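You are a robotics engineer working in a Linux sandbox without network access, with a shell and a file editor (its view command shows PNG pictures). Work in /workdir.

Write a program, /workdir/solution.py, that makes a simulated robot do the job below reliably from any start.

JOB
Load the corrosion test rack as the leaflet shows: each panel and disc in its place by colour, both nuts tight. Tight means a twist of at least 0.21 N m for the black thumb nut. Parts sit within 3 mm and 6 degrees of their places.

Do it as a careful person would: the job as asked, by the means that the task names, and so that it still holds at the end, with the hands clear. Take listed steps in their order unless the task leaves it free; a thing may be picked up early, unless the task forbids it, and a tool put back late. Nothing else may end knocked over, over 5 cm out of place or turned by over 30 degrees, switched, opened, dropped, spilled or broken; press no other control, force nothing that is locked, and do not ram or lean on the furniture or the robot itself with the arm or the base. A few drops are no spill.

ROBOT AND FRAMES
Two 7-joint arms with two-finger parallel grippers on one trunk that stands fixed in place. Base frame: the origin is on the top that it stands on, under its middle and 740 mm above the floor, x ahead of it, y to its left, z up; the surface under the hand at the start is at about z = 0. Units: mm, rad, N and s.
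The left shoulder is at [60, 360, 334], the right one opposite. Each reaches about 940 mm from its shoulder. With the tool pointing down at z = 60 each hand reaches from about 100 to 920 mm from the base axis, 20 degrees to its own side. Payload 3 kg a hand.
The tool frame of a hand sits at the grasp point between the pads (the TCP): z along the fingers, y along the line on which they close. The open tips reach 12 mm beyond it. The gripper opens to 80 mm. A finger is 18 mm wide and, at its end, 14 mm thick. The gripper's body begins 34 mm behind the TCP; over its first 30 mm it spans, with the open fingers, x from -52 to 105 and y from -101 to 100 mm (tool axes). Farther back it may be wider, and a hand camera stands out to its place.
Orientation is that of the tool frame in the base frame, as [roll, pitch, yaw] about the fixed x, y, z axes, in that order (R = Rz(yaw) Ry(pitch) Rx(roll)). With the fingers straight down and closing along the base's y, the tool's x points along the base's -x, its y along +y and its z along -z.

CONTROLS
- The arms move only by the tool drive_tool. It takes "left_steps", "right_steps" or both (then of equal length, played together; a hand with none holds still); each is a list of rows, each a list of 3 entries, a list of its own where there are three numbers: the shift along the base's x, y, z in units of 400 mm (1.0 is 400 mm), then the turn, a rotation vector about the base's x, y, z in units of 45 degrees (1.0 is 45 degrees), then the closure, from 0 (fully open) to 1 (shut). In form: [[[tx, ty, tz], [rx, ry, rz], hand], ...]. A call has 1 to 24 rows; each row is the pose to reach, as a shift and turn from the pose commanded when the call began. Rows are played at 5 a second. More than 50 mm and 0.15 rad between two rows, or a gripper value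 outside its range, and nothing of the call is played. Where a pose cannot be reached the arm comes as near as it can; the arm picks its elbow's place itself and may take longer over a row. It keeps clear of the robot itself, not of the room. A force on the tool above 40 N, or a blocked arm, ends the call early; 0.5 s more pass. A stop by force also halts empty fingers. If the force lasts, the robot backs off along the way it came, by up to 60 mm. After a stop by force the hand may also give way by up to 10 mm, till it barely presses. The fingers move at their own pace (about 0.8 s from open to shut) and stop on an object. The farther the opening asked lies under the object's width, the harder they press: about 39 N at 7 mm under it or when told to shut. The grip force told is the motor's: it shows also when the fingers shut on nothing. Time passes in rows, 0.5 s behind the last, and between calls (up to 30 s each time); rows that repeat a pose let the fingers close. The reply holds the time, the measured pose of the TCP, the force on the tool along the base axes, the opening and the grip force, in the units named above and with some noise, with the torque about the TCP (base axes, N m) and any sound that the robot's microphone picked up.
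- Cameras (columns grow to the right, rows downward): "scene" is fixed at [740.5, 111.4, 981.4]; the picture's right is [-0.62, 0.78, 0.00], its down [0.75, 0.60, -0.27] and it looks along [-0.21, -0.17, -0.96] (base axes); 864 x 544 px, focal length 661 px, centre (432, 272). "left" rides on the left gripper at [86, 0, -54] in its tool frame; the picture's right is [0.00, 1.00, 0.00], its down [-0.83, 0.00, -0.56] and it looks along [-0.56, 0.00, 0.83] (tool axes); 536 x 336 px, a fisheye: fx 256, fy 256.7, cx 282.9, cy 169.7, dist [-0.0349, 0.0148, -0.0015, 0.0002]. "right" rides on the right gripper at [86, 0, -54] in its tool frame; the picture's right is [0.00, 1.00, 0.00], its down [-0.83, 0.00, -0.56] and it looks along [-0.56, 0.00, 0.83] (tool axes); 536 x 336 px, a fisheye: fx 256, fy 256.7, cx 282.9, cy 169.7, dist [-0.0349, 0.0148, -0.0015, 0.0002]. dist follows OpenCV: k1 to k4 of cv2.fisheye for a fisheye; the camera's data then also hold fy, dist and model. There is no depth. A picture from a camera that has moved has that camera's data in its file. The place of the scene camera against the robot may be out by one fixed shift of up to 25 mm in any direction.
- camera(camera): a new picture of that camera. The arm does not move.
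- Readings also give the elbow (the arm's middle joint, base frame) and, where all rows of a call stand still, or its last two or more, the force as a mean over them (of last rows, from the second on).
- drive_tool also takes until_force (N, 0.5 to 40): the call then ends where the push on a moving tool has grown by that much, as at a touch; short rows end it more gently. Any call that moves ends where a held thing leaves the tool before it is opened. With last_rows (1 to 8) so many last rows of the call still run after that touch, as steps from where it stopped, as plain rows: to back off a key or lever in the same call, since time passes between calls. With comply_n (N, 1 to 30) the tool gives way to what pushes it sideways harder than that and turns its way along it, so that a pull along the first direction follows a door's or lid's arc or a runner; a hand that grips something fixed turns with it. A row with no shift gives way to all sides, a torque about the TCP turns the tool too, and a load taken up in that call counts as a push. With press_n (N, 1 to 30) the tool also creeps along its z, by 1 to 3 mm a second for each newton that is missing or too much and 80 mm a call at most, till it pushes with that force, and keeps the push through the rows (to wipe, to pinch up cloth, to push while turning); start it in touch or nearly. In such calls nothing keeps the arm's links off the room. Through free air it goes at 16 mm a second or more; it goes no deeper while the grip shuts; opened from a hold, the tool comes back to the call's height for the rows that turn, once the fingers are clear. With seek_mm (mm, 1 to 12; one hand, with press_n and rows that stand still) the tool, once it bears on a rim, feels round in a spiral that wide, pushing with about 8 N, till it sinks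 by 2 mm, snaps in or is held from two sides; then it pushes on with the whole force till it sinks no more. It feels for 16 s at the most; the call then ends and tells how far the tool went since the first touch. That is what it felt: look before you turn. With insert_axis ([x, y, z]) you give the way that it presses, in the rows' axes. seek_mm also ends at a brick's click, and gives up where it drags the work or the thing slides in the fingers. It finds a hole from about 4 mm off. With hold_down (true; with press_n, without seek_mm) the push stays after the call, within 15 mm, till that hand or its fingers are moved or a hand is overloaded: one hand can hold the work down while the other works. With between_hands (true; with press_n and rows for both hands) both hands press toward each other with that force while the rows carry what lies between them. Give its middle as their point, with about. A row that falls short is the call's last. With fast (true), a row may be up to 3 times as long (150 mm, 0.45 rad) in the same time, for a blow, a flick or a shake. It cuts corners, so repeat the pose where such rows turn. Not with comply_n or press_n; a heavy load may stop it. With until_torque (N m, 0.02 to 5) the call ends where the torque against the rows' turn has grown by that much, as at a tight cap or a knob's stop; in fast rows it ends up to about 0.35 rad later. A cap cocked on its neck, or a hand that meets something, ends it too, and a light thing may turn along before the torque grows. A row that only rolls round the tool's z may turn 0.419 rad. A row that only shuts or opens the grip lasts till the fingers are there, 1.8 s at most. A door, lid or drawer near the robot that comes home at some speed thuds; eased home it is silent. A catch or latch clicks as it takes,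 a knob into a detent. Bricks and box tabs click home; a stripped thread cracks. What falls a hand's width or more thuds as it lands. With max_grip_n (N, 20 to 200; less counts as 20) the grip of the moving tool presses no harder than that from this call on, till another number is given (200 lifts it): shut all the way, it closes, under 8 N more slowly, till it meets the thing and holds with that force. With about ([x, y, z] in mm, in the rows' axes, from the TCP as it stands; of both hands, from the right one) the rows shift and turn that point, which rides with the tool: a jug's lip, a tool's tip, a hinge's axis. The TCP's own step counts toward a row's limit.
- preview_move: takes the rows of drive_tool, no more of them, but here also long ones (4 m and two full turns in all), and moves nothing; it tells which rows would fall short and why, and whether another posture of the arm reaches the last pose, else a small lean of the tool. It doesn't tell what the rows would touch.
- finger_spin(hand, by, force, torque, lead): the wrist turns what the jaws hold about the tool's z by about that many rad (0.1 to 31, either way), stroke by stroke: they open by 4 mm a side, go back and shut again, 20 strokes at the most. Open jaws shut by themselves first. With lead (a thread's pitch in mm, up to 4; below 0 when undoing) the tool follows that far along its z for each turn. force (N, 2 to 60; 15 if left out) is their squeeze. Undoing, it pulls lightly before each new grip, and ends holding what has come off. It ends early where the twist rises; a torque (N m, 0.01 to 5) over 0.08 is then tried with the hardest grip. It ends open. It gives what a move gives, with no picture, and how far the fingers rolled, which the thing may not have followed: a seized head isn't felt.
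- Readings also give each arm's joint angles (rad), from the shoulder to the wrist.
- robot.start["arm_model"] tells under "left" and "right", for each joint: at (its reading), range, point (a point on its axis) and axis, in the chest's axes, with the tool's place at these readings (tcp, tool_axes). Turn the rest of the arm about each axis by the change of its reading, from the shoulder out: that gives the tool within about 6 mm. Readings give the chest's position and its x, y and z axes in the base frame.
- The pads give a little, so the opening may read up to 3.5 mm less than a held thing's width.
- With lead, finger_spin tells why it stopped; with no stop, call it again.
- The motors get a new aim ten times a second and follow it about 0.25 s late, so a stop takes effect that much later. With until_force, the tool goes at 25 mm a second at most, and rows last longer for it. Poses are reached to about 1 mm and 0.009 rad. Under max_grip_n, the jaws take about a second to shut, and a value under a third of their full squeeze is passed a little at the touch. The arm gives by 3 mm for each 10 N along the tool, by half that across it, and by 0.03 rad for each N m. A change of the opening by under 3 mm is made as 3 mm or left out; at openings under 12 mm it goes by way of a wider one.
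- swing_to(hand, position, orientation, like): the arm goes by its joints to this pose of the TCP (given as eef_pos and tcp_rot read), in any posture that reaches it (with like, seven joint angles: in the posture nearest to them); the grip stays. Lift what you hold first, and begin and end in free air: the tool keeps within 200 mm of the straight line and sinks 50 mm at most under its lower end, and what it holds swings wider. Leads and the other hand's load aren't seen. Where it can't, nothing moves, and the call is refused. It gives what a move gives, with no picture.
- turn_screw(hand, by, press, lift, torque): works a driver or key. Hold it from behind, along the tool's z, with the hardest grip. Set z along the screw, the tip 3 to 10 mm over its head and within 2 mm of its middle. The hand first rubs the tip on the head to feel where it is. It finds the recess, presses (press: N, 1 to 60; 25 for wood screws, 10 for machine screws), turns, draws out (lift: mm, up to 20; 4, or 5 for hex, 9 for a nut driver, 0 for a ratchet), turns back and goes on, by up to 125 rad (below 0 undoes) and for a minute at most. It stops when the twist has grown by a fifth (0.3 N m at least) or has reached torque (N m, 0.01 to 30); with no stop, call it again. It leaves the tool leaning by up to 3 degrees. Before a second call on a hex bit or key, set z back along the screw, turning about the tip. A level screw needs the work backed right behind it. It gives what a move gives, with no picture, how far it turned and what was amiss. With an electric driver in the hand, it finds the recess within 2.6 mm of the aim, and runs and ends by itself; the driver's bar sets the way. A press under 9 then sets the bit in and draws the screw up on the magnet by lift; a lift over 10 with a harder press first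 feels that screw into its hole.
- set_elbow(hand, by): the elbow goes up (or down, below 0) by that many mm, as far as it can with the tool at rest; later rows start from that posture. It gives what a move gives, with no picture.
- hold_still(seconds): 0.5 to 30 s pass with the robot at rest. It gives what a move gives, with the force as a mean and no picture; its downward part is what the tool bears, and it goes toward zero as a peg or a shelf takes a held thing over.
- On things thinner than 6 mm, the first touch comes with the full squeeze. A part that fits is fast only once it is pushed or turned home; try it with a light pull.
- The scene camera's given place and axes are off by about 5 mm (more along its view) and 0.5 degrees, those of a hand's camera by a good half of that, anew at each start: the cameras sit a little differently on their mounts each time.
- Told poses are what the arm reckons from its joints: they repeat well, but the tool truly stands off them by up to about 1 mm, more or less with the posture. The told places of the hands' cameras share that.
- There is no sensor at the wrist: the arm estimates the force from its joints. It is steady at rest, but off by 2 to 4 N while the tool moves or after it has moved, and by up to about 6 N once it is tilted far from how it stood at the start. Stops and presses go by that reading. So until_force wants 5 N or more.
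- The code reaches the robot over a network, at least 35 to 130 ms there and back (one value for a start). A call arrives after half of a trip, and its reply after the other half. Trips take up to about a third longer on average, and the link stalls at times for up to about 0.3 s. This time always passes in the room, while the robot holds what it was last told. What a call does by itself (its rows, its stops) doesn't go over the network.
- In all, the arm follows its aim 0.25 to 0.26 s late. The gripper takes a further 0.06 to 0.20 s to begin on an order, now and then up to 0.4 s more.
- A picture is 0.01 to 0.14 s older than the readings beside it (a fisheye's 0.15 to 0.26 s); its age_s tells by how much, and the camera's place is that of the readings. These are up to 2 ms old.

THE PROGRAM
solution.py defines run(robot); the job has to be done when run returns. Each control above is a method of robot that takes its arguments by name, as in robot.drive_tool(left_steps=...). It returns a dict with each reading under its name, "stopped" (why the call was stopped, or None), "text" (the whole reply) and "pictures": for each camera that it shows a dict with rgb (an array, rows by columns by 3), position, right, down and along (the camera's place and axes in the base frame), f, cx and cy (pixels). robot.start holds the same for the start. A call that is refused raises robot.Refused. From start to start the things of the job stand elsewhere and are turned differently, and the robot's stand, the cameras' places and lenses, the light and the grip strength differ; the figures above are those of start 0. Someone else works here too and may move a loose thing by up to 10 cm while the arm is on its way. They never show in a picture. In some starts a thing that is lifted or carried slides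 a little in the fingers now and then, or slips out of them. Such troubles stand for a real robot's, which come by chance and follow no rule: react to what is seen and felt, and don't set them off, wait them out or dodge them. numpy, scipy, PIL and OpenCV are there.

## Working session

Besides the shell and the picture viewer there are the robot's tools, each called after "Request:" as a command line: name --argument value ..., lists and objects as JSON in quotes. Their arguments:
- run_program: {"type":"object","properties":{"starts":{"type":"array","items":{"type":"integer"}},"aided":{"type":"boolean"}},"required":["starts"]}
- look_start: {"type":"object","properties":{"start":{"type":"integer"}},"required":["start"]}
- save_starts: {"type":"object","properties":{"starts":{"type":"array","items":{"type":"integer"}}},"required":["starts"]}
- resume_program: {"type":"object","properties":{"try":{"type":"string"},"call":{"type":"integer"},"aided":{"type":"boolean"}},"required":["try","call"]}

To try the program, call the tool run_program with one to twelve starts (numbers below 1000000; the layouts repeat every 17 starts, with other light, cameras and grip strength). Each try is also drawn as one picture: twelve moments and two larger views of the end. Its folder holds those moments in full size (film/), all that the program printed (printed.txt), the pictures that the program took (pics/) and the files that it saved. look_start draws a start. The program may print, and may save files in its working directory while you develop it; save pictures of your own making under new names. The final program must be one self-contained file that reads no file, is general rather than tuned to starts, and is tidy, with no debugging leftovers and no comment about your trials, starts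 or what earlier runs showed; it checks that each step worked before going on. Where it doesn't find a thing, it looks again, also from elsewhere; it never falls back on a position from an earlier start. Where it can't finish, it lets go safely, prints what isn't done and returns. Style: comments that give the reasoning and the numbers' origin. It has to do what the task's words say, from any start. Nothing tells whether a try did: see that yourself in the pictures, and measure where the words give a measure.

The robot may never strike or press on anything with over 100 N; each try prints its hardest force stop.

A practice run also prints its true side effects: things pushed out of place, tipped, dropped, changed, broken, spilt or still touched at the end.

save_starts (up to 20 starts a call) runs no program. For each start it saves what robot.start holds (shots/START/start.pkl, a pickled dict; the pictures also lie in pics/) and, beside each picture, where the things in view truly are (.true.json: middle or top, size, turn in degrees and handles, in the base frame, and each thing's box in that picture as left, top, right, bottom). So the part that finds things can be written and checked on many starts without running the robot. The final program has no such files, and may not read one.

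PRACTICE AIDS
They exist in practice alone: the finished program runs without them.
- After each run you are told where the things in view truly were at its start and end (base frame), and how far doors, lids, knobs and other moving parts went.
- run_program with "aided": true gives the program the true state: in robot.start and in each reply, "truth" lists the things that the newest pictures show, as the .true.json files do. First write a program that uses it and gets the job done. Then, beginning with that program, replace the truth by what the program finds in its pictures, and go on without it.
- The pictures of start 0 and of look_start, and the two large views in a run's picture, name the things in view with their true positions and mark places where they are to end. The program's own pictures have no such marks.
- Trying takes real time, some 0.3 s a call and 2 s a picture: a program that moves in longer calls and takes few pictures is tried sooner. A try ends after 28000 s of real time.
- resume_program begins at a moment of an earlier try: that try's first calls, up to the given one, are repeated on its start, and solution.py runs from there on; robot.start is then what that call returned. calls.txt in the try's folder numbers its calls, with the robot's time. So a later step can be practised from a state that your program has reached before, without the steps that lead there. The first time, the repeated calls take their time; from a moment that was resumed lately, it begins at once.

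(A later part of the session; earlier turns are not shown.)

```bash
cd /workdir && cat src/a_geometry.py src/b_kit.py src/c_view.py
```

```text
import copy
import itertools
from collections import Counter
from contextlib import suppress
from dataclasses import dataclass
from functools import cached_property
from operator import itemgetter

import cv2
import numpy as np
from scipy.spatial.transform import Rotation

X, Y, Z = np.eye(3)


# ---------------------------------------------------------------- frames

def shift(x=0.0, y=0.0, z=0.0):
    T = np.eye(4)
    T[:3, 3] = x, y, z
    return T


def turn(axis, degrees):
    T = np.eye(4)
    T[:3, :3] = Rotation.from_rotvec(unit(axis) * np.radians(degrees)).as_matrix()
    return T


def raised(T, height):
    return shift(z=height) @ T


def unit(v):
    v = np.asarray(v, float)
    return v / np.maximum(np.linalg.norm(v, axis=-1, keepdims=True), 1e-12)


def inv(T):
    return np.linalg.inv(T)


def apply(T, points):
    return np.asarray(points, float) @ T[:3, :3].T + T[:3, 3]


def nudge(T, twist):
    """T shifted by twist[:3] and turned about its own origin by twist[3:] (base axes)."""
    moved = T.copy()
    moved[:3, :3] = Rotation.from_rotvec(twist[3:]).as_matrix() @ T[:3, :3]
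    moved[:3, 3] += twist[:3]
    return moved


def twist_to(A, B):
    """The twist that nudges A onto B."""
    return np.r_[B[:3, 3] - A[:3, 3], Rotation.from_matrix(B[:3, :3] @ A[:3, :3].T).as_rotvec()]


def angle(a, b):
    return np.degrees(np.arccos(np.clip(unit(a) @ unit(b), -1, 1)))


def heading(v):
    return np.degrees(np.arctan2(v[1], v[0]))


def levelled(T):
    """The pose flat on the table that comes nearest to T."""
    return shift(*T[:2, 3]) @ turn(Z, heading(T[:3, 0]))


def spaced(a, b, step):
    """Points between a and b, about step apart, the ends left out."""
    a, b = np.asarray(a, float), np.asarray(b, float)
    n = max(1, int(round(np.linalg.norm(b - a) / step)))
    return a + (b - a) * ((np.arange(n) + 0.5) / n)[:, None]


# ---------------------------------------------------------------- solids

class Block:
    """A box about its middle; with only_top, just the rim of its top face shows."""

    def __init__(self, size, at=None, only_top=False):
        self.half = np.array(size, float) / 2
        self.at = np.eye(4) if at is None else at
        self.low, self.high = -self.half, self.half
        self.only_top = only_top

    def distance(self, columns):
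        q = np.abs(columns) - self.half[:, None]
        return np.linalg.norm(np.maximum(q, 0), axis=0) + np.minimum(q.max(axis=0), 0)

    def edges(self, eye, step):
        points, tangents = [], []
        for k, sa, sb in itertools.product(range(3), (-1, 1), (-1, 1)):
            start = np.roll([-1, sa, sb], k) * self.half
            end = np.roll([1, sa, sb], k) * self.half
            if self.only_top and min(start[2], end[2]) < 0:
                continue
            line = spaced(start, end, step)
            points.append(line)
            tangents.append(np.tile(np.eye(3)[k], (len(line), 1)))
        return np.vstack(points), np.vstack(tangents)

    def skin(self, step):
        axes = [np.linspace(-h, h, int(np.ceil(2 * h / step)) + 1) for h in self.half]
        grid = np.stack(np.meshgrid(*axes), -1).reshape(-1, 3)
        return grid[self.distance(grid.T) > -1e-6]


class Turned:
    """A solid of revolution about z; outline lists the (radius, z) corners of its section."""

    def __init__(self, outline, at=None):
        self.a = np.array(outline, float)
        self.b = np.roll(self.a, -1, axis=0)
        self.at = np.eye(4) if at is None else at
        r = self.a[:, 0].max()
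        self.low = np.array([-r, -r, self.a[:, 1].min()])
        self.high = np.array([r, r, self.a[:, 1].max()])
        self.faces = [(a, b) for a, b in zip(self.a, self.b) if a[0] > 0 or b[0] > 0]

    def distance(self, columns):
        r, z = np.hypot(*columns[:2]), columns[2]
        nearest, inside = np.full(r.shape, np.inf), np.zeros(r.shape, bool)
        for (r0, z0), (r1, z1) in self.faces:
            dr, dz = r1 - r0, z1 - z0
            t = np.clip(((r - r0) * dr + (z - z0) * dz) / (dr * dr + dz * dz), 0, 1)
            nearest = np.minimum(nearest, np.hypot(r - r0 - t * dr, z - z0 - t * dz))
            if dz:
                inside ^= ((z0 > z) != (z1 > z)) & (r < r0 + (z - z0) * dr / dz)
        return np.where(inside, -nearest, nearest)

    @staticmethod
    def ring(r, z, step):
        n = max(12, int(2 * np.pi * r / step))
        a = np.arange(n) * 2 * np.pi / n
        return (np.c_[r * np.cos(a), r * np.sin(a), np.full(n, z)],
                np.c_[-np.sin(a), np.cos(a), np.zeros(n)])

    def edges(self, eye, step):
        """The rims, and the lines along which the eye's rays graze a face."""
        found = [self.ring(r, z, step) for r, z in self.a if r > 0]
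        for (r0, z0), (r1, z1) in self.faces:
            if z0 == z1:
                continue
            cosine = (r0 + (eye[2] - z0) * (r1 - r0) / (z1 - z0)) / max(np.hypot(*eye[:2]), 1e-6)
            if abs(cosine) >= 1:
                continue
            for side in (-1, 1):
                a = np.arctan2(eye[1], eye[0]) + side * np.arccos(cosine)
                out = np.array([np.cos(a), np.sin(a), 0])
                start, end = r0 * out + z0 * Z, r1 * out + z1 * Z
                line = spaced(start, end, step)
                found.append((line, np.tile(unit(end - start), (len(line), 1))))
        return np.vstack([f[0] for f in found]), np.vstack([f[1] for f in found])

    def skin(self, step):
        return np.vstack([self.ring(r, z, step)[0] for a, b in self.faces for r, z in spaced(a, b, step)])


def pipe(outer, inner, low, high, at=None):
    """A straight pipe by its diameters; a rod where inner is 0."""
    return Turned([(inner / 2, low), (outer / 2, low), (outer / 2, high), (inner / 2, high)], at)


class Thing:
    """Solids that move together. Fits use the edges of those in shown."""

    def __init__(self, name, solids, pose=None, shown=None):
        self.name, self.solids = name, solids
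        self.pose = np.eye(4) if pose is None else pose
        self.shown = solids if shown is None else shown

    @property
    def place(self):
        return self.pose[:3, 3]

    @property
    def axis(self):
        return self.pose[:3, 2]

    def at(self, pose):
        moved = copy.copy(self)
        moved.pose = pose
        return moved

    def distance(self, P, within=30.0):
        return distance([self], P, within)

    def edges(self, eye, step):
        points, tangents = [], []
        for solid in self.shown:
            T = self.pose @ solid.at
            P, D = solid.edges(apply(inv(T), eye), step)
            points.append(apply(T, P))
            tangents.append(D @ T[:3, :3].T)
        return np.vstack(points), np.vstack(tangents)

    def skin(self, step):
        return np.vstack([apply(self.pose @ s.at, s.skin(step)) for s in self.solids])


def distance(things, P, within=30.0):
    """Signed distance of the points from the nearest of the things, capped at within."""
    columns = np.asarray(P, float).reshape(-1, 3).T.copy()
    nearest = np.full(columns.shape[1], float(within))
    low, high = columns.min(1, initial=np.inf) - within, columns.max(1, initial=-np.inf) + within
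    for thing in things:
        for solid in thing.solids:
            T = thing.pose @ solid.at
            R, origin = T[:3, :3], T[:3, 3:]
            middle, span = R @ (solid.low + solid.high) / 2 + T[:3, 3], np.abs(R) @ (solid.high - solid.low) / 2
            if (middle + span > low).all() and (middle - span < high).all():
                near = np.flatnonzero((np.abs(columns - middle[:, None]) < (span + within)[:, None]).all(0))
                if len(near):
                    nearest[near] = np.minimum(nearest[near], solid.distance(R.T @ (columns[:, near] - origin)))
    return nearest.reshape(np.shape(P)[:-1])


# ---------------------------------------------------------------- the kit
# Sizes in mm, measured in the hand cameras' pictures and by the jaws' opening. A thing's frame
# has z up as it stands; parts have their origin in the middle of their length.

MAT_TOP, PLATE_TOP, BOSS_TOP, SOCKET_TOP, STUD_TOP = 8.0, 26.0, 38.0, 41.0, 122.0
MAT_SIZE, PLATE_SIZE = np.array([320.0, 718.0]), np.array([149.0, 269.0])
# The table's corners in the mat's frame: it ends 43 mm before the mat and 240 mm beside it.
TABLE_LOW, TABLE_HIGH = np.array([-340.0, -599.0]), np.array([203.0, 599.0])
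# Other furniture stands near the table's ends, an open door 100 mm from the right one. The hands stay between these.
FENCES = np.array([-640.0, 800.0])

# The rack's frame lies on the table under the middle of the plate, x from slots to studs.
STUDS = [shift(34.6, -95.0), shift(34.6, -12.0)]
SOCKET = shift(34.6, 85.2)
SLOTS = [shift(-45.4, y, 49.0) @ turn(Y, -20) for y in (-96, -32, 32, 96)]
SLOT_DEPTH = 18.0


def make_mat():
    """Its frame lies on the table, x away from the leaflet, which stands along a long side."""
    return Thing("mat", [Block((*MAT_SIZE, MAT_TOP), shift(z=MAT_TOP / 2), only_top=True)])


def make_table():
    return Thing("table", [Block((4000, 4000, 100), shift(z=-50))])


def make_fences():
    return Thing("fences", [Block((4000, 200, 2000), shift(y=v)) for v in FENCES + [-100, 100]])


def make_leaflet():
    """The room that the leaflet may take, in the mat's frame: a propped card that leans back by 30 degrees."""
    return Thing("leaflet", [Block((20, 650, 320), shift(-210, 25) @ turn(Y, -30) @ shift(-10, 0, 150)),
                             Block((160, 650, 20), shift(-310, 25, 10))])


def make_robot(shoulders):
    """The trunk's post and the parts of the arms that stand on the table."""
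    return Thing("robot", [pipe(130, 0, 0, 110), pipe(50, 0, 110, 600)]
                 + [pipe(width, 0, low, high, shift(*shoulder[:2])) for shoulder in shoulders
                    for width, low, high in ((220, 0, 140), (160, 140, 400))])


def make_rack():
    shown = [Block((*PLATE_SIZE, 18), shift(z=PLATE_TOP - 9), only_top=True),
             pipe(41, 31.5, PLATE_TOP, SOCKET_TOP, SOCKET)]
    for stud in STUDS:
        shown += [Turned([(0, BOSS_TOP), (3.9, BOSS_TOP), (3.9, STUD_TOP - 1), (3, STUD_TOP), (0, STUD_TOP)], stud),
                  pipe(19.5, 0, PLATE_TOP, BOSS_TOP, stud)]
    shown += [Block((4.1, 49.5, 1), slot @ shift(z=-0.5), only_top=True) for slot in SLOTS]
    blocks = [Block((16, 62, 24), slot @ shift(z=-12)) for slot in SLOTS]
    return Thing("rack", shown + blocks, shown=shown)


def make_fingers(gap):
    """The fingers in the tool frame: the task's figures, the rest as the other camera shows it."""
    solids = []
    for side in (-1, 1):
        solids += [Block((18, 14, 18), shift(0, side * (gap / 2 + 7), 3)),
                   Block((20, 14, 14), shift(0, side * (gap / 2 + 14), -13)),
                   Block((22, 27, 16), shift(0, side * (gap / 2 + 13.5), -28))]
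    return Thing("fingers", solids)


# The gripper's body in two tiers, its clamp, the camera, the camera's stalk, the wrist's knob and the wrist.
HAND = Thing("hand", [Block((44, 202, 28), shift(z=-51)), Block((62, 202, 55), shift(z=-90)),
                      Block((24, 40, 40), shift(-41, 0, -64)),
                      Block((30, 30, 24), shift(92, 0, -64) @ turn(Y, -34)),
                      Block((66, 10, 10), shift(55, 0, -79) @ turn(Y, -22)),
                      Block((80, 190, 40), shift(-38, 0, -140)), pipe(110, 0, -300, -117)])
PALM = Thing("palm", HAND.solids[:1])
BULK = np.vstack([HAND.skin(40), make_fingers(80).skin(40)])


@dataclass(eq=False)
class Grip:
    """A place where a part can be pinched. The jaws close along the frame's y and come down its z."""
    frame: np.ndarray
    width: float
    deepest: float      # how far beyond the TCP that place is held; the fingertips lie at 12
    shallowest: float   # and how far out it may lie where the fingertips need room
    by_the_top: float = 0.0     # how much farther at a pinch, if the tool comes along the part's axis


@dataclass(eq=False)
class Kind:
    name: str
    solid: object
    tilts: tuple             # the angles from upright at which it lies still on a top
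    reversible: bool         # whether it fits either way up
    grips: tuple = ()        # the first is the one in which it is fitted
    askew: float = 16.0      # how far the tool may be off its axis as it is fitted, in degrees
    righting: float = 0.0    # from which lean it settles safely into a rest: half of that which topples it
    holder: object = None    # what it may stand in on the mat, in its own frame
    squeeze: float = 200.0   # the grip's limit in N; 20 is the least, for thin plastic

    @property
    def half(self):
        return self.solid.high[2]

    @property
    def reach(self):
        """How far its middle may lie from that of a patch of its colour."""
        return max(10.0, 0.5 * np.linalg.norm(self.solid.high[1:]))

    @cached_property
    def rim(self):
        """Points on the edges, which hold the part's extremes in every direction."""
        return self.solid.edges(1e6 * Z, 2.0)[0]


BY_ENDS = Grip(turn(X, 90), 16, 5, 10)
PANEL = Kind("panel", Block((3, 48, 80)), (90,), True,
             (Grip(shift(z=27) @ turn(Z, 90), 3, 0, 6), Grip(shift(z=14) @ turn(Y, 90), 48, 9, 12)),
             askew=31, righting=50, holder=Block((16, 62, 16), shift(z=-32)))
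DISC = Kind("disc", Turned([(4.75, -2.5), (22.6, -2.5), (22.8, 2.3), (4.75, 2.5)]), (0,), True,
            (Grip(shift(), 46, 4.5, 11.3),), righting=40,
            holder=Turned([(0, -11.5), (15, -11.5), (15, -2.5), (4, -2.5), (4, 8), (0, 8)]))
SPACER = Kind("spacer", pipe(19.8, 9.6, -8, 8), (0, 90), True, (Grip(shift(), 20, 6.5, 10.3, 3), BY_ENDS),
              righting=26)
NUT = Kind("nut", Turned([(4.2, -8), (8, -8), (8, -4), (13.4, -4), (13.4, 8), (4.2, 8)]), (0, 90, 180), False,
           (Grip(shift(z=2), 27.5, 5, 9.5, 2), BY_ENDS), righting=20)
TUBE = Kind("tube", Turned([(0, -45), (15, -45), (15, 45), (12, 45), (12, -42), (0, -42)]), (0, 90), False,
            (Grip(shift(z=33), 30, 3, 7.5),), askew=40, righting=9, squeeze=20)
FUNNEL = Kind("funnel", Turned([(1.5, -38), (3.2, -38), (3.2, -22), (7, -22), (11, -15), (11, -9), (16, -9), (16, -5),
                                (11, -5), (28.5, 26), (28.5, 38), (26.5, 38), (26.5, 26), (1.5, -20)]),
              (0, 70, 180), False, (Grip(shift(z=32), 57, 2, 8),), askew=50, righting=15, squeeze=20)
# The cup that the funnel comes in. It stays where it is, and from above it looks like the tube.
CUP = Kind("cup", pipe(34, 24, -15, 15), (0,), True)


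class Part(Thing):
    """A part of the kit; held_up tells that it stands in its kind's holder."""

    def __init__(self, kind, colour, pose=None, held_up=False):
        super().__init__(f"{colour} {kind.name}", [kind.solid], pose)
        self.kind, self.colour, self.held_up = kind, colour, held_up

    @property
    def tilt(self):
        tilt = angle(self.axis, Z)
        return min(tilt, 180 - tilt) if self.kind.reversible else tilt
< truncated lines 366-382 >
...p.arange(0, 180 if self.kind.reversible else 360, step)

    def spins(self):
        """The turns about its own axis that leave it as it is."""
        return [turn(Z, degrees) for degrees in range(0, 360, 180 if self.kind is PANEL else 15)]

    def turns(self):
        """The part in all poses that can't be told from this one."""
        flips = [np.eye(4), turn(X, 180)] if self.kind.reversible else [np.eye(4)]
        return [self.at(self.pose @ flip @ spin) for flip in flips for spin in self.spins()]

    def holders(self):
        return [Thing("holder", [self.kind.holder], self.pose)] if self.held_up else []


# ---------------------------------------------------------------- the leaflet

@dataclass(eq=False)
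class Seat:
    name: str
    part: Part      # as it is to end, in the rack's frame
    way: float      # how far it travels along its axis from the first touch to there
    least: float    # and how much of that has to be done before it may be let go

    @cached_property
    def settled(self):
        """The part once it is let go: the slot's play lets a panel lean by 3.5 degrees more."""
        return self.part.at(self.part.pose @ shift(-2, 0, 0.5) @ turn(Y, -3.5)) if self.part.kind is PANEL else self.part

    def entry(self, depth, inset=7.0, degrees=14.0):
        """How the part stands against its seat once it has gone in by depth.

        A slot is only 1.5 mm longer than a panel is wide, so that goes in by a corner, inset from
        the slot's end. The tilt puts the corner nearly under the grip and lets it sink by 10 mm.
        It is the corner on the side of the slots that are still empty.
        """
        if self.part.kind is not PANEL:
            return shift(z=self.way - depth)
        corner = shift(0, *PANEL.solid.half[1:] * [1, -1])
        return corner @ shift(0, -inset, self.way - depth) @ turn(X, -degrees) @ inv(corner)


def leaflet_steps():
    """The leaflet's steps 2 to 7 in their order. Slots and studs count from the end away from the socket."""
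    for n, (slot, colour) in enumerate(zip(SLOTS, ("red", "white", "blue", "green")), 1):
        yield Seat(f"{colour} panel in slot {n}", Part(PANEL, colour, slot @ shift(z=PANEL.half - SLOT_DEPTH)),
                   SLOT_DEPTH, SLOT_DEPTH - 4)
    layers = [layer for metals in (("steel", "copper"), ("brass", "steel"), ("copper", "brass"))
              for layer in ((DISC, metals), (SPACER, ("white", "white")))] + [(NUT, ("black", "black"))]
    foot = BOSS_TOP
    for kind, colours in layers:
        for n, (stud, colour) in enumerate(zip(STUDS, colours), 1):
            # 8 mm down a stud nothing comes off it again; the nut meets the thread after 12.
            yield Seat(f"{colour} {kind.name} on stud {n}", Part(kind, colour, stud @ shift(z=foot + kind.half)),
                       STUD_TOP - foot, 8)
        foot += 2 * kind.half
    tube = SOCKET @ shift(z=PLATE_TOP + TUBE.half)
    yield Seat("tube in the socket", Part(TUBE, "white", tube), SOCKET_TOP - PLATE_TOP, SOCKET_TOP - PLATE_TOP - 4)
    # The funnel rests on its flange, which lies 9 mm under its middle and 29 mm over its tip.
    yield Seat("funnel on the tube", Part(FUNNEL, "orange", tube @ shift(z=TUBE.half + 9)), 29, 26)


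# ---------------------------------------------------------------- pictures

# The angle of each colour's chroma (see View.tint), how far that strays, and the least length that counts.
# The wood lies at 51 degrees and a length of 0.33, the metals and the funnel at 0.75 and more.
HUES = {"red": (2, 20, 0.2), "copper": (38, 16, 0.52), "orange": (52, 26, 0.55), "brass": (73, 14, 0.48),
        "green": (145, 35, 0.2), "blue": (-125, 35, 0.2)}


class View:
    """One picture with its camera. The told camera place is corrected by mount, its colours by cast."""

    def __init__(self, picture, mount=None, cast=0.0):
        u, _, vt = np.linalg.svd(np.array([picture[k] for k in ("right", "down", "along")], float).T)
        self.told = shift(*picture["position"])
        self.told[:3, :3] = u @ vt
        self.pose = self.told if mount is None else self.told @ mount
        self.focal = np.array([picture["f"], picture.get("fy", picture["f"])], float)
        self.centre = np.array([picture["cx"], picture["cy"]], float)
        self.dist = picture["dist"] if picture.get("model") == "fisheye" else None
        self.cast = cast
        self.hand = []      # what shows of the hand that carries the camera
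        self.bench = None
        self.rgb = np.asarray(picture["rgb"])
        self.smooth = cv2.GaussianBlur(self.rgb.astype(np.float32), (0, 0), 0.7)
        self.cache = {}

    @property
    def eye(self):
        return self.pose[:3, 3]

    def project(self, P):
        q = (np.asarray(P, float) - self.eye) @ self.pose[:3, :3]
        if self.dist is None:
            return q[..., :2] / np.maximum(q[..., 2:], 1.0) * self.focal + self.centre
        r = np.hypot(q[..., 0], q[..., 1]) + 1e-9
        theta = np.minimum(np.arctan2(r, q[..., 2]), 1.5)
        bent = theta * np.polyval([*self.dist[::-1], 1], theta ** 2)
        return q[..., :2] * (bent / r)[..., None] * self.focal + self.centre

    def inside(self, uv, border=5):
        """Whether the pixels lie in the picture; a fisheye's goes black beyond about 1.05 rad."""
        size = np.array(self.rgb.shape[1::-1])
        ok = ((uv > border) & (uv < size - 1 - border)).all(-1)
        if self.dist is not None:
            ok &= np.linalg.norm((uv - self.centre) / self.focal, axis=-1) < 1.02
        return ok

    def pixel_size(self, point):
        return np.linalg.norm(point - self.eye) / self.focal[0]

    def sees(self, P, own=(), others=()):
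        """Which points are in the picture, hidden neither by their own thing nor by others or the hand.

        These count as 1 mm larger: beside their outlines an edge can't be told from them.
        """
        ok = self.inside(self.project(P))
        Q = P[ok][:, None]
        length = np.linalg.norm(self.eye - Q, axis=2, keepdims=True)
        back = (self.eye - Q) / length
        # Things lie within 180 mm of the point, the fingers 50 to 140 mm from the camera.
        near = np.minimum(np.r_[0.7, 1.5, np.arange(2.5, 180, 2.5)][:, None], length - 25)
        far = np.maximum(length - np.arange(50, 140, 2.5)[:, None], 0.7)
        free = (distance(own, Q + back * near, 0.5) > -0.15).all(1)
        for things, steps in ((others, near), (self.hand, far)):
            free &= (distance(things, Q + back * steps, 1.5) > np.where(steps[..., 0] < 6, -1, 1)).all(1)
        ok[ok] = free
        return ok

    def outline(self, thing, others=(), spacing=3.0):
        """Visible edge points of a thing, spacing pixels apart, and their normals in the picture."""
        P, D = thing.edges(self.eye, spacing * self.pixel_size(thing.place))
        along = self.project(P + 0.1 * D) - self.project(P)
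        # An edge that points at the eye has no direction in the picture.
        ok = np.linalg.norm(along, axis=1) > 0.025 / self.pixel_size(thing.place)
        ok[ok] = self.sees(P[ok], [thing], others)
        return P[ok], unit(along[ok])[:, ::-1] * [1, -1]

    def silhouette(self, part, others=()):
        """Visible points that show within a part's outline, such that show just beyond it, and its size in pixels."""
        rim, ray = part.rim(), unit(part.place - self.eye)
        uv = self.project(rim).astype(np.float32)
        hull = cv2.convexHull(uv, returnPoints=False)[:, 0]
        corners = rim[np.r_[hull, hull[0]]]
        way = np.r_[0, np.cumsum(np.linalg.norm(np.cross(np.diff(corners, axis=0), ray), axis=1))]
        P = np.array([np.interp(np.arange(32) * way[-1] / 32, way, c) for c in corners.T]).T
        middle = P.mean(0)
        out = unit(np.cross(np.roll(P, 1, 0) - np.roll(P, -1, 0), ray))
        out *= np.sign((out * (P - middle)).sum()) * 2.5 * max(1.0, self.pixel_size(middle))
        P = np.vstack([middle + 0.55 * (P - middle), middle + 0.85 * (P - middle), P + out])
        seen = self.sees(P, others=others) if others else np.ones(96, bool)
        return P[:64][seen[:64]], P[64:][seen[64:]], np.sqrt(cv2.contourArea(uv[hull]))

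    def hull(self, P):
        """1 within the convex hull of the points, whose sides are curved in a fisheye's picture."""
        mask = np.zeros(self.rgb.shape[:2], np.uint8)
        rays = (unit(P - self.eye) @ self.pose[:3, :3]).astype(np.float32)
        P, rays = P[rays[:, 2] > 0.2], rays[rays[:, 2] > 0.2]
        if len(P) > 2:
            corners = P[cv2.convexHull(rays[:, :2] / rays[:, 2:], returnPoints=False)[:, 0]]
            sides = np.linspace(corners, np.roll(corners, -1, 0), 30, axis=1).reshape(-1, 3)
            cv2.fillPoly(mask, [self.project(sides).astype(np.int32)], 1)
        return mask

    def masks(self):
        """1 where the picture shows the scene and not the hand; 1 where it shows the table and not the room."""
        if "masks" not in self.cache:
            def without(mask, things):
                for thing in things:
                    for solid in thing.solids:
                        mask = mask > self.hull(apply(thing.pose @ solid.at, solid.skin(12)))
                return cv2.erode(mask.astype(np.uint8), np.ones((5, 5)))

            scene = without(self.inside(np.dstack(np.meshgrid(*map(np.arange, self.rgb.shape[1::-1])))), self.hand)
            table = without(self.hull(self.bench.table_top(20).reshape(-1, 3)), self.bench.walls)
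            self.cache["masks"] = scene, scene & table
        return self.cache["masks"]

    def chroma(self):
        """For each pixel the log ratios of red to green and of green to blue, which shade leaves as they are."""
        logs = np.log(self.smooth + 8)
        return logs[..., :2] - logs[..., 1:]

    def tint(self, colour):
        """Two values of 0 to 1 for each pixel: how much it has that colour, and whether it can tell at all.

        Chroma counts from the mat's, which takes out the camera's cast. Its mean, the warmth, is
        0.22 for the wood, 0.1 for the spacers and 0.05 for what else is white, grey or black.
        """
        if colour not in self.cache:
            def above(value, limit, blur):
                return np.clip((value - limit) / blur + 0.5, 0, 1)

            rg, gb = np.moveaxis(self.chroma() - self.cast, -1, 0)
            scene, table = self.masks()
            if colour in HUES:
                hue, spread, least = HUES[colour]
                off = np.abs((np.degrees(np.arctan2(gb, rg)) - hue + 180) % 360 - 180)
                tint = above(spread, off, 8) * above(np.hypot(rg, gb), least, 0.1)
            else:
                green = np.ascontiguousarray(self.rgb[..., 1])
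                light = np.log((self.smooth[..., 1] + 8) / (cv2.medianBlur(green, 121) + 8.0))
                warmth = cv2.GaussianBlur((rg + gb) / 2, (0, 0), 0.8)
                plain = above(0.16, np.abs(warmth), 0.04) * above(0.14, np.abs(rg - gb), 0.06)
                pale, dark = above(warmth, 0.028, 0.02) * above(light, -0.5, 0.2), above(-0.38, light, 0.15)
                # Where the mat borders on something warm, blurred pixels pass through white.
                near = np.ones((7, 7))
                pale *= np.maximum(above(cv2.erode(warmth, near), 0.028, 0.02), above(0.17, cv2.dilate(warmth, near), 0.03))
                # Where they mirror a lamp, black plastic turns grey and steel even pale.
                sheen = pale * table * (above(-0.2, light, 0.1) if colour == "black" else 1)
                tint = plain * (pale if colour == "white" else np.maximum(dark, sheen))
            # The floor, the leaflet and the robot are white, too.
            telling = table if colour == "white" else scene
            self.cache[colour] = np.dstack([tint * telling, telling]).astype(np.float32)
        return self.cache[colour]

    def tensor(self, blur):
        """Colour gradients as a structure tensor (xx, xy, yy), relative to the local brightness."""
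        if blur not in self.cache:
            image = cv2.GaussianBlur(np.sqrt(self.rgb.astype(np.float32) + 8) * 24, (0, 0), blur)
            gx, gy = (cv2.Sobel(image, -1, *d, ksize=3, scale=blur / 8) for d in ((1, 0), (0, 1)))
            self.cache[blur] = np.dstack([(gx * gx).sum(2), (gx * gy).sum(2), (gy * gy).sum(2)])
        return self.cache[blur]

    def support(self, P, normals, blur=1.0):
        """0 to 1 for each point: how clearly the picture has an edge of that direction there."""
        xx, xy, yy = np.moveaxis(sample(self.tensor(blur), self.project(P)), -1, 0)
        nx, ny = normals[..., 0], normals[..., 1]
        across = np.maximum(xx * nx * nx + 2 * xy * nx * ny + yy * ny * ny, 0)
        clear = np.maximum(np.sqrt(across) - np.sqrt(np.maximum(xx + yy - across, 0)), 0)
        return clear / (clear + 5.0)

    def offsets(self, P, normals, reach):
        """How far along each normal the picture's edge lies, in pixels, and how strong it is."""
        s = np.arange(-reach - 1.0, reach + 1.01, 0.25)
        line = self.project(P)[:, None] + s[:, None] * normals[:, None]
        beside = (normals[:, ::-1] * [1, -1])[:, None]
        profile = sum(sample(self.smooth, line + k * beside, cv2.INTER_CUBIC) for k in (-1, 0, 1)) / 3
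        slope, s = np.linalg.norm(profile[:, 4:] - profile[:, :-4], axis=2), s[2:-2]
        a, b, c = slope[:, :-2], slope[:, 1:-1], slope[:, 2:]
        # Of several peaks the strong and near one is meant.
        merit = np.where((b >= a) & (b > c), b, 0) * np.exp(-0.5 * (s[1:-1] / reach) ** 2)
        pick = np.arange(len(P)), merit.argmax(1)
        a, b, c = a[pick], b[pick], c[pick]
        fine = np.clip(0.125 * (a - c) / np.minimum(a - 2 * b + c, -1e-6), -0.25, 0.25)
        return s[1:-1][pick[1]] + fine, np.where(merit[pick] > 0, b, 0)

    def evidence(self, P, normals, origin, reach):
        """Normal equations (H, g) for the twist about origin that puts the points on their edges."""
        if len(P) < 6:
            return np.zeros((6, 6)), np.zeros(6)
        miss, strength = self.offsets(P, normals, reach)
        uv = self.project(P)
        pull = np.stack([((self.project(P + 0.05 * e) - uv) * normals).sum(1) / 0.05 for e in (X, Y, Z)], 1)
        J = np.hstack([pull, np.cross(P - origin, pull)])
        # Camera grain makes slopes of about 4 grey levels. Neighbours share their errors,
        # so a point counts as good to 1 px only; those far off the rest count less (Cauchy).
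        weight = strength ** 2 / (strength ** 2 + 12.0 ** 2) / (1 + (miss / (0.35 * reach)) ** 2)
        return (J.T * weight) @ J, J.T @ (weight * miss)


def sample(image, uv, how=cv2.INTER_LINEAR):
    flat = uv.reshape(-1, 2).astype(np.float32)
    rows = np.pad(flat, ((0, 512 - len(flat) % 512), (0, 0))).reshape(-1, 512, 2)
    values = cv2.remap(image, rows, None, how)
    return values.reshape(-1, *image.shape[2:])[:len(flat)].reshape(uv.shape[:-1] + image.shape[2:])
```

```bash
cd /workdir && sed -n 140,168p src/b_kit.py; cat src/d_fit.py src/e_find.py
```

```text
        self.kind, self.colour, self.held_up = kind, colour, held_up

    @property
    def tilt(self):
        tilt = angle(self.axis, Z)
        return min(tilt, 180 - tilt) if self.kind.reversible else tilt

    def rim(self):
        return apply(self.pose, self.kind.rim)

    @property
    def steady(self):
        """Whether it can be set down like this on a bare top; the funnel does stand on its tip, but only just."""
        rim = self.rim()
        feet = rim[rim[:, 2] < rim[:, 2].min() + 1]
        return not self.held_up and np.ptp(feet[:, :2], axis=0).max() > 0.3 * (self.place[2] - feet[0, 2])

    def headings(self):
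        """The turns about the vertical that make it look different, some 6 mm apart at its ends."""
        if self.kind is not PANEL and not 1 < self.tilt < 179:
            return [0]
        step = min(22.5, np.degrees(6 / np.linalg.norm(self.rim()[:, :2] - self.place[:2], axis=1).max()))
        return np.arange(0, 180 if self.kind.reversible else 360, step)

    def spins(self):
        """The turns about its own axis that leave it as it is."""
        return [turn(Z, degrees) for degrees in range(0, 360, 180 if self.kind is PANEL else 15)]

    def turns(self):


# ---------------------------------------------------------------- fitting shapes to pictures

def prior(frame, shifts, degrees):
    """The information matrix of a pose known to these tolerances along and about frame's axes."""
    R = np.kron(np.eye(2), frame[:3, :3])
    return R @ np.diag(1 / np.r_[shifts, np.radians(degrees)] ** 2) @ R.T


def fit(thing, views, known, others=(), reaches=(3, 3, 2, 2, 1.5, 1.5)):
    """The thing moved onto its edges in the views, held to its present pose by known."""
    around = thing.pose
    if isinstance(thing.solids[0], Turned):
        # No picture shows how a round thing is turned about its axis, so that stays as it is.
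        known = known + prior(around, [np.inf] * 3, (np.inf, np.inf, 0.05))
    for n, reach in enumerate(reaches):
        if n % 3 == 0:
            outlines = [view.outline(thing, others) for view in views]
            outlines = [(apply(inv(thing.pose), P), normals) for P, normals in outlines]
        H, g = known.copy(), known @ twist_to(thing.pose, around)
        for view, (P, normals) in zip(views, outlines):
            dH, dg = view.evidence(apply(thing.pose, P), normals, thing.place, reach)
            H, g = H + dH, g + dg
        thing = thing.at(nudge(thing.pose, np.linalg.solve(H, g)))
    return thing


def slide(thing, views, shifts, others=(), slack=0.0):
    """The thing at that of the shifts where the views support its edges best, and that support.

    Edges count that lie about slack (mm) off.
    """
    total, count = np.zeros(len(shifts)), 0
    for view in views:
        blur = min((1.0, 1.6, 2.5, 4.0), key=lambda b: abs(b - slack / view.pixel_size(thing.place)))
        P, normals = view.outline(thing, others, spacing=3.0 * blur)
        keep = slice(None, None, 1 + len(P) // 250)
        P, normals = P[keep], normals[keep]
        if len(P):
            total += view.support(P + shifts[:, None], normals, blur).sum(1)
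            count += len(P)
    best = total.argmax()
    return thing.at(shift(*shifts[best]) @ thing.pose), total[best] / (count + 8)


def cover(part, views, shifts, others=()):
    """The part at that of the shifts where it covers its colour best, and how well.

    That is the share of its silhouette that has the colour, less the share of what lies just round it.
    """
    sums = np.zeros((2, len(shifts), 2))
    for view in views:
        *zones, size = view.silhouette(part, others)
        for total, P in zip(sums, zones):
            total += size * sample(view.tint(part.colour), view.project(P + shifts[:, None])).sum(1)
    # The constants stand for a third of a small silhouette, so that a mere glimpse proves nothing.
    within, beyond = sums[..., 0] / (sums[..., 1] + [[300], [150]])
    best = (within - beyond).argmax()
    return part.at(shift(*shifts[best]) @ part.pose), within[best] - beyond[best]


def grid(reach, step, heights=(0,)):
    side = np.arange(-np.floor(reach / step), np.floor(reach / step) + 1) * step
    return np.array(list(itertools.product(side, side, heights)), float)


def agreement(thing, views, others=()):
    return slide(thing, views, np.zeros((1, 3)), others)[1]


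def calibrate(rack, views, others=()):
    """The camera's true seat on the hand (as a correction to the told one), and the rack.

    The views show the rack from different sides, so an error of the seat moves it differently
    in each. The task gives that error as about 3 mm and 0.3 degrees; twice that is allowed.
    """
    mount = np.eye(4)
    level = prior(np.eye(4), (50, 50, 1.0), (0.1, 0.1, 20))
    seat = prior(np.eye(4), (6, 6, 6), (0.6, 0.6, 0.6))
    # Each told pose is off by some tenths of a millimetre of its own, which caps a view's weight.
    wobble = inv(prior(np.eye(4), (0.3, 0.3, 0.3), (0.06, 0.06, 0.06)))
    flat = levelled(rack.pose)
    for n in range(2):
        seen = []
        for view in views:
            view.pose = view.told @ mount
            near = slide(rack, [view], grid(9, 1.5, (-4, 0, 4)), others)[0] if n == 0 else rack
            near = fit(near, [view], prior(np.eye(4), (5, 5, 5), (1, 1, 2)), others)
            P, normals = view.outline(near, others)
            seen.append((near.pose, view.evidence(P, normals, near.place, 1.5)[0]))
        H, g = np.zeros((12, 12)), np.zeros(12)
        H[:6, :6], g[:6] = level, level @ twist_to(rack.pose, flat)
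        H[6:, 6:], g[6:] = seat, seat @ twist_to(mount, np.eye(4))
        for view, (pose, weight) in zip(views, seen):
            weight = inv(inv(weight + 1e-6 * np.eye(6)) + wobble)
            # A camera truly moved by a twist shows the rack moved by the opposite one.
            effect = [twist_to(rack.pose, view.pose @ nudge(np.eye(4), -1e-4 * e) @ inv(view.pose) @ rack.pose) / 1e-4
                      for e in np.eye(6)]
            J = np.hstack([np.eye(6), np.array(effect).T])
            H, g = H + J.T @ weight @ J, g + J.T @ weight @ twist_to(rack.pose, pose)
        step = np.linalg.solve(H, g)
        rack, mount = rack.at(nudge(rack.pose, step[:6])), mount @ nudge(np.eye(4), step[6:])
    for view in views:
        view.pose = view.told @ mount
    return mount, rack


# ---------------------------------------------------------------- finding things

CELL = 4.0
# A part that is there has a likeness of about 0.5 to 0.8, an empty place one below 0.25.
SURE, SEEN, LIKELY = 0.55, 0.35, 0.2
# The rack's edges have a support of 0.45 to 0.7, less once it is loaded; a rack that has moved one of 0.2.
RACK_SURE, RACK_SEEN = 0.38, 0.3
score = itemgetter(1)


class Bench:
    """What is known to stand on the table."""

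    def __init__(self, mat, shoulders):
        self.mat, self.table, self.fences = mat, make_table(), make_fences()
        self.walls = [make_leaflet(), make_robot(shoulders)]
        self.lay_out(mat.pose)
        self.rack = make_rack().at(mat.pose)
        self.holders = []
        self.loose = []     # parts still to be fitted
        self.fitted = []    # parts on the rack, in its frame

    def lay_out(self, pose):
        """Put the mat at this pose, and with it all that is reckoned from the mat."""
        self.mat.pose = self.table.pose = self.fences.pose = self.walls[0].pose = pose

    def add(self, part):
        """List a loose part, and what it stands in; that may have been listed before."""
        self.loose.insert(0, part)
        for holder in part.holders():
            self.holders = [old for old in self.holders if np.linalg.norm(old.place - holder.place) > 15] + [holder]

    def parts(self):
        return self.loose + [part.at(self.rack.pose @ part.pose) for part in self.fitted]

    def things(self, but=None):
        fixed = [self.table, self.mat, self.rack, *self.walls]
        return fixed + self.holders + [part for part in self.parts() if part is not but]

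    def top(self):
        """The height of the tallest thing that the hands pass over."""
        return max([STUD_TOP] + [part.rim()[:, 2].max() for part in self.parts()])

    def floor(self, P):
        """The height of the top under each point: the table, the mat or the rack's plate."""
        def over(thing, size):
            return (np.abs(apply(inv(thing.pose), P)[..., :2]) < size / 2).all(-1)

        return np.where(over(self.rack, PLATE_SIZE), PLATE_TOP, np.where(over(self.mat, MAT_SIZE), MAT_TOP, 0.0))

    def table_top(self, cell, low=TABLE_LOW, high=TABLE_HIGH):
        """A grid of points on the table between two corners, which are given in the mat's frame."""
        u, v = np.meshgrid(*(np.arange(a, b + 1, cell) for a, b in zip(low, high)))
        return apply(self.mat.pose, np.dstack([u, v, 0 * u]))

    def ground(self, middle=None, radius=2000.0):
        """A grid of points on the tops, and which of them lie in the open within radius of middle."""
        middle = self.within(self.mat.place if middle is None else middle, 0)
        local = apply(inv(self.mat.pose), middle)[:2]
        P = self.table_top(CELL, *np.clip([local - radius - 60, local + radius + 60], TABLE_LOW, TABLE_HIGH))
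        P[..., 2] = self.floor(P)
        return P, (np.linalg.norm((P - middle)[..., :2], axis=-1) < radius) & (distance(self.walls, P + 8 * Z) > 4)

    def within(self, place, margin, low=TABLE_LOW, high=TABLE_HIGH):
        """The nearest place of that height which lies margin inside two corners, given in the mat's frame."""
        local = apply(inv(self.mat.pose), place)
        local[:2] = np.clip(local[:2], np.add(low, margin), np.subtract(high, margin))
        return apply(self.mat.pose, local)

    def cast(self, views):
        """The chroma of the mat, most of which lies bare, in these views of one camera."""
        P = apply(self.mat.pose, list(itertools.product(range(-130, 131, 12), range(-325, 326, 12), [MAT_TOP + 1])))
        return np.median(np.vstack([sample(view.chroma(), view.project(P[view.sees(P, others=[self.rack])]))
                                    for view in views]), axis=0)


def find_mat(views):
    """The mat, to about 20 mm: the rectangle round which the pictures turn from its blue to the wood's brown."""
    cell = 5.0
    xs, ys = np.arange(-200, 1200, cell), np.arange(-900, 900, cell)
    ground = np.stack([*np.meshgrid(xs, ys), np.full((len(ys), len(xs)), MAT_TOP)], -1)
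    warming = np.zeros((2, len(ys), len(xs)), np.float32)
    for view in views:
        uv = view.project(ground)
        red, _, blue = np.moveaxis(np.log(sample(view.smooth, uv) + 8), -1, 0)
        warmth = cv2.GaussianBlur(red - blue, (0, 0), 1.5)
        slope = np.array([cv2.Sobel(warmth, -1, *d, scale=1 / 8) for d in ((1, 0), (0, 1))])
        slope *= cv2.erode(view.inside(uv).astype(np.uint8), np.ones((7, 7)))
        warming += slope / (np.hypot(*slope) + 0.05)
    rim, _ = make_mat().edges(Z, cell)
    outward = np.sign(rim) * (np.abs(rim) > np.r_[MAT_SIZE / 2 - 0.01, np.inf])
    found = []
    for yaw in range(-90, 90, 2):
        cells = np.round(apply(turn(Z, yaw), rim)[:, 1::-1] / cell).astype(int) + 80
        kernels = np.zeros((2, 161, 161), np.float32)
        kernels[:, cells[:, 0], cells[:, 1]] = apply(turn(Z, yaw), outward)[:, :2].T
        score = sum(cv2.filter2D(w, -1, k, borderType=cv2.BORDER_CONSTANT) for w, k in zip(warming, kernels))
        row, column = np.unravel_index(score.argmax(), score.shape)
        found.append((score.max(), xs[column], ys[row], yaw))
    _, x, y, yaw = max(found)
    return make_mat().at(shift(x, y) @ turn(Z, yaw))


def find_flat(thing, views, reach, degrees, others=()):
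    """The mat or the rack within reach (mm) and degrees of where it was thought, and how well the views bear it out."""
    tries = [slide(thing.at(thing.pose @ turn(Z, yaw)), views, grid(reach, 3), others, slack=2.5)
             for yaw in np.arange(-degrees, degrees + 1, 1.5)]
    thing = fit(max(tries, key=score)[0], views, prior(np.eye(4), (5, 5, 0.7), (0.15, 0.15, 2)), others)
    return thing.at(levelled(thing.pose)), agreement(thing, views, others)


def best(options, count=None):
    """Of pairs of an option and its score, the options that score highest."""
    return [option for option, _ in sorted(options, key=score, reverse=True)[:count]]


def best_views(views, place, count=5):
    """The views that show a place most closely."""
    showing = [view for view in views if view.sees(place[None])[0]]
    return sorted(showing, key=lambda view: view.pixel_size(place))[:count]


def likeness(part, views, others):
    """0 to 1: how well the views bear out the part's edges and its colour, whose cover is 0.5 to 0.95 if it is there."""
    return agreement(part, views, others) * np.clip(cover(part, views, np.zeros((1, 3)), others)[1] / 0.4 - 0.25, 0, 1)


def rests(kind, colour):
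    """The part in each way that it may stand or lie, over the origin of a top at height 0."""
    if kind.holder:
        yield Part(kind, colour, shift(z=-apply(kind.holder.at, kind.holder.low)[2]), held_up=True)
    for tilt in kind.tilts:
        part = Part(kind, colour, turn(Y, tilt))
        yield part.at(raised(part.pose, -part.rim()[:, 2].min()))


def patches(part, views, ground, searched, limit):
    """The places in ground (a grid of points) over which the views show most of the part's colour."""
    rim = part.rim()
    tops = ground + np.percentile(rim[:, 2], 65) * Z
    side = 2 * int(np.linalg.norm(rim[:, :2], axis=1).max() / CELL) + 1
    shows, total = np.zeros((2, *searched.shape), np.float32)
    for view in views:
        tint, clear = np.moveaxis(sample(view.tint(part.colour), view.project(tops)), -1, 0)
        area = cv2.boxFilter(tint, -1, (side, side), normalize=False)
        weight = cv2.blur(clear, (side, side)) * (400 / np.linalg.norm(tops - view.eye, axis=-1)) ** 3
        # By their roots, so that what all views show counts for more than what only one does.
        shows += weight * np.sqrt(np.maximum(area, 0))
        total += weight
    # Smoothed, so that of the places which take in a whole patch its middle comes first.
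    area = cv2.GaussianBlur((CELL * shows / (total + 0.1)) ** 2, (0, 0), max(1, side / 6)) * searched
    least = 0.1 * cv2.contourArea(cv2.convexHull(rim[:, :2].astype(np.float32)))
    for _ in range(limit):
        if area.max() < least:
            break
        place = ground[np.unravel_index(area.argmax(), area.shape)]
        area[np.linalg.norm((ground - place)[..., :2], axis=-1) < 1.3 * part.kind.reach] = 0
        yield place


def settle(part, views, others, loose=False):
    """The part fitted to its edges, and its likeness. Unless loose it keeps to its rest's height and tilt."""
    known = prior(np.eye(4), (6, 6, 6), (12, 12, 12)) if loose else prior(np.eye(4), (6, 6, 0.5), (0.7, 0.7, 12))
    others = others + part.holders()
    part = fit(part, views, known, others, reaches=(5, 4, 3, 3, 2, 2, 2, 1.5, 1.5))
    return part, likeness(part, views, others)


def lean(part, views, others, floor):
    """The part as it may lean on something over a top at that height, and its likeness.

    All its attitudes are tried, some 6 mm apart at its ends. Silhouettes sort them, then edges do.
    """
    kind, tries = part.kind, []
    step = min(22.5, np.degrees(6 / np.linalg.norm(kind.rim, axis=1).max()))
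    for tilt, yaw, spin in itertools.product(np.arange(step, 90 + step if kind.reversible else 180, step),
                                             np.arange(0, 360, step), (0, 90) if kind is PANEL else (0,)):
        trial = Part(kind, part.colour, shift(*part.place[:2]) @ turn(Z, yaw) @ turn(Y, tilt) @ turn(Z, spin))
        trial = trial.at(raised(trial.pose, floor - trial.rim()[:, 2].min()))
        tries.append(cover(trial, views, grid(0.6 * kind.reach, 0.2 * kind.reach, (0, 4, 8))))
    tries = [slide(trial, views, grid(2.5, 1.25, (-2, 0, 2)), others, slack=1.3) for trial in best(tries, 60)]
    part, like = max((settle(trial, views, others, loose=True) for trial in best(tries, 10)), key=score)
    # A free pose fits any picture a little better than one at rest. Without a known prop it is hard to believe.
    P = part.skin(3)
    propped = distance(others, P[P[:, 2] > P[:, 2].min() + 5]).min(initial=np.inf) < 2.5
    return part, like - (0.05 if propped else 0.15)


def gaping(tube, views):
    """Above 0 if the views bear out that the tube's top is its open end, below 0 if they show the opposite.

    The bore's edge has a support of about 0.6 on an open end, and next to none on a closed one.
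    """
    total = 0.0
    for view, side in itertools.product(views, (1, -1)):
        end = tube.pose @ shift(z=side * TUBE.half)
        if angle(view.eye - end[:3, 3], side * tube.axis) < 70:
            bore = Thing("bore", [Turned([(0, 0), (12, 0), (0, 0.1)])], end)
            total += side * (agreement(bore, [view]) - 0.3)
    return total


def roughly(rest, place, views):
    """The part in this rest near a place, to about a millimetre, and how well it covers its colour there.

    Silhouettes lead to it from afar; among those that do nearly as well as the best, edges decide.
    """
    reach = rest.kind.reach
    tries = [cover(rest.at(shift(*place) @ turn(Z, yaw) @ rest.pose), views, grid(reach, reach / 6)) for yaw in rest.headings()]
    most = max(map(score, tries))
    tries = [slide(part, views, grid(5, 1.25), slack=1.3) for part, share in tries if share > most - 0.15 > 0]
    return max(tries, key=score)[0] if tries else None, most


def find_parts(kind, colour, count, views, bench, *area):
    """The parts in an area (see Bench.ground) that aren't listed yet, each with its likeness, the best first.

    It is count of them that are expected. Only if fewer are sure, it tries such that lean on something.
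    """
    ground, searched = bench.ground(*area)
    searched &= distance(bench.parts(), ground + 8 * Z) > 4
    things, likes, covers = bench.things(), {}, {}

    def consider(part, like):
        # It can't lie inside another thing. Lifted off what it rests on, it is at most off by a millimetre.
        gaps = distance([thing for thing in things if thing.name != "holder" or not part.held_up], part.skin(3) + 1.5 * Z)
        if gaps.min() > -4 and (gaps < -0.8).mean() < 0.1 and apart([*bench.parts(), part])[-1] is part:
            likes[part] = like

    for rest in rests(kind, colour):
        if kind.reversible and rest.tilt > 1 and not area and len(ranked(likes, SURE)) >= count:
            break
        rough = {}
        for place in patches(rest, views, ground, searched & ((ground[..., 2] == MAT_TOP) | (not rest.held_up)), 4 * count + 16):
            near = best_views(views, place + rest.place)
            part, share = roughly(rest, place, near) if len(near) > 1 else (None, 0)
            if part:
                covers[part] = share
                rough[part] = likeness(part, near, things)
        for part in ranked(rough, 0.05)[:count + 4]:
            # Beside the edge of the mat or the plate it may stand on either top.
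            for floor in [MAT_TOP] if rest.held_up else np.unique(bench.floor(part.place + grid(6, 6))):
                start = part.at(raised(part.pose, floor + rest.place[2] - part.place[2]))
                consider(*settle(start, best_views(views, part.place), things))
    # From close by, a part that leans by 35 degrees can still look surely upright.
    sure = [part for part in ranked(likes, SURE) if part.held_up or not area or likes[part] > SURE + 0.1]
    if len(sure) < count:
        for part in apart(sure + ranked(likes, SEEN) + ranked(covers, 0.25))[len(sure):count + 1]:
            consider(*lean(part, best_views(views, part.place), things, bench.floor(part.rim()).min()))
    return [(part, likes[part]) for part in ranked(likes, LIKELY)]


def ranked(scores, least):
    """The parts that score above least, the best first, one for each place."""
    return apart(sorted((part for part in scores if scores[part] > least), key=scores.get, reverse=True))


def apart(parts):
    """The parts without those that lie at the place of an earlier one."""
    kept = []
    for part in parts:
        if all(np.linalg.norm(part.place - other.place) > 1.8 * min(part.kind.solid.high[1], other.kind.solid.high[1])
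               for other in kept if other.colour == part.colour):
            kept.append(part)
    return kept
```

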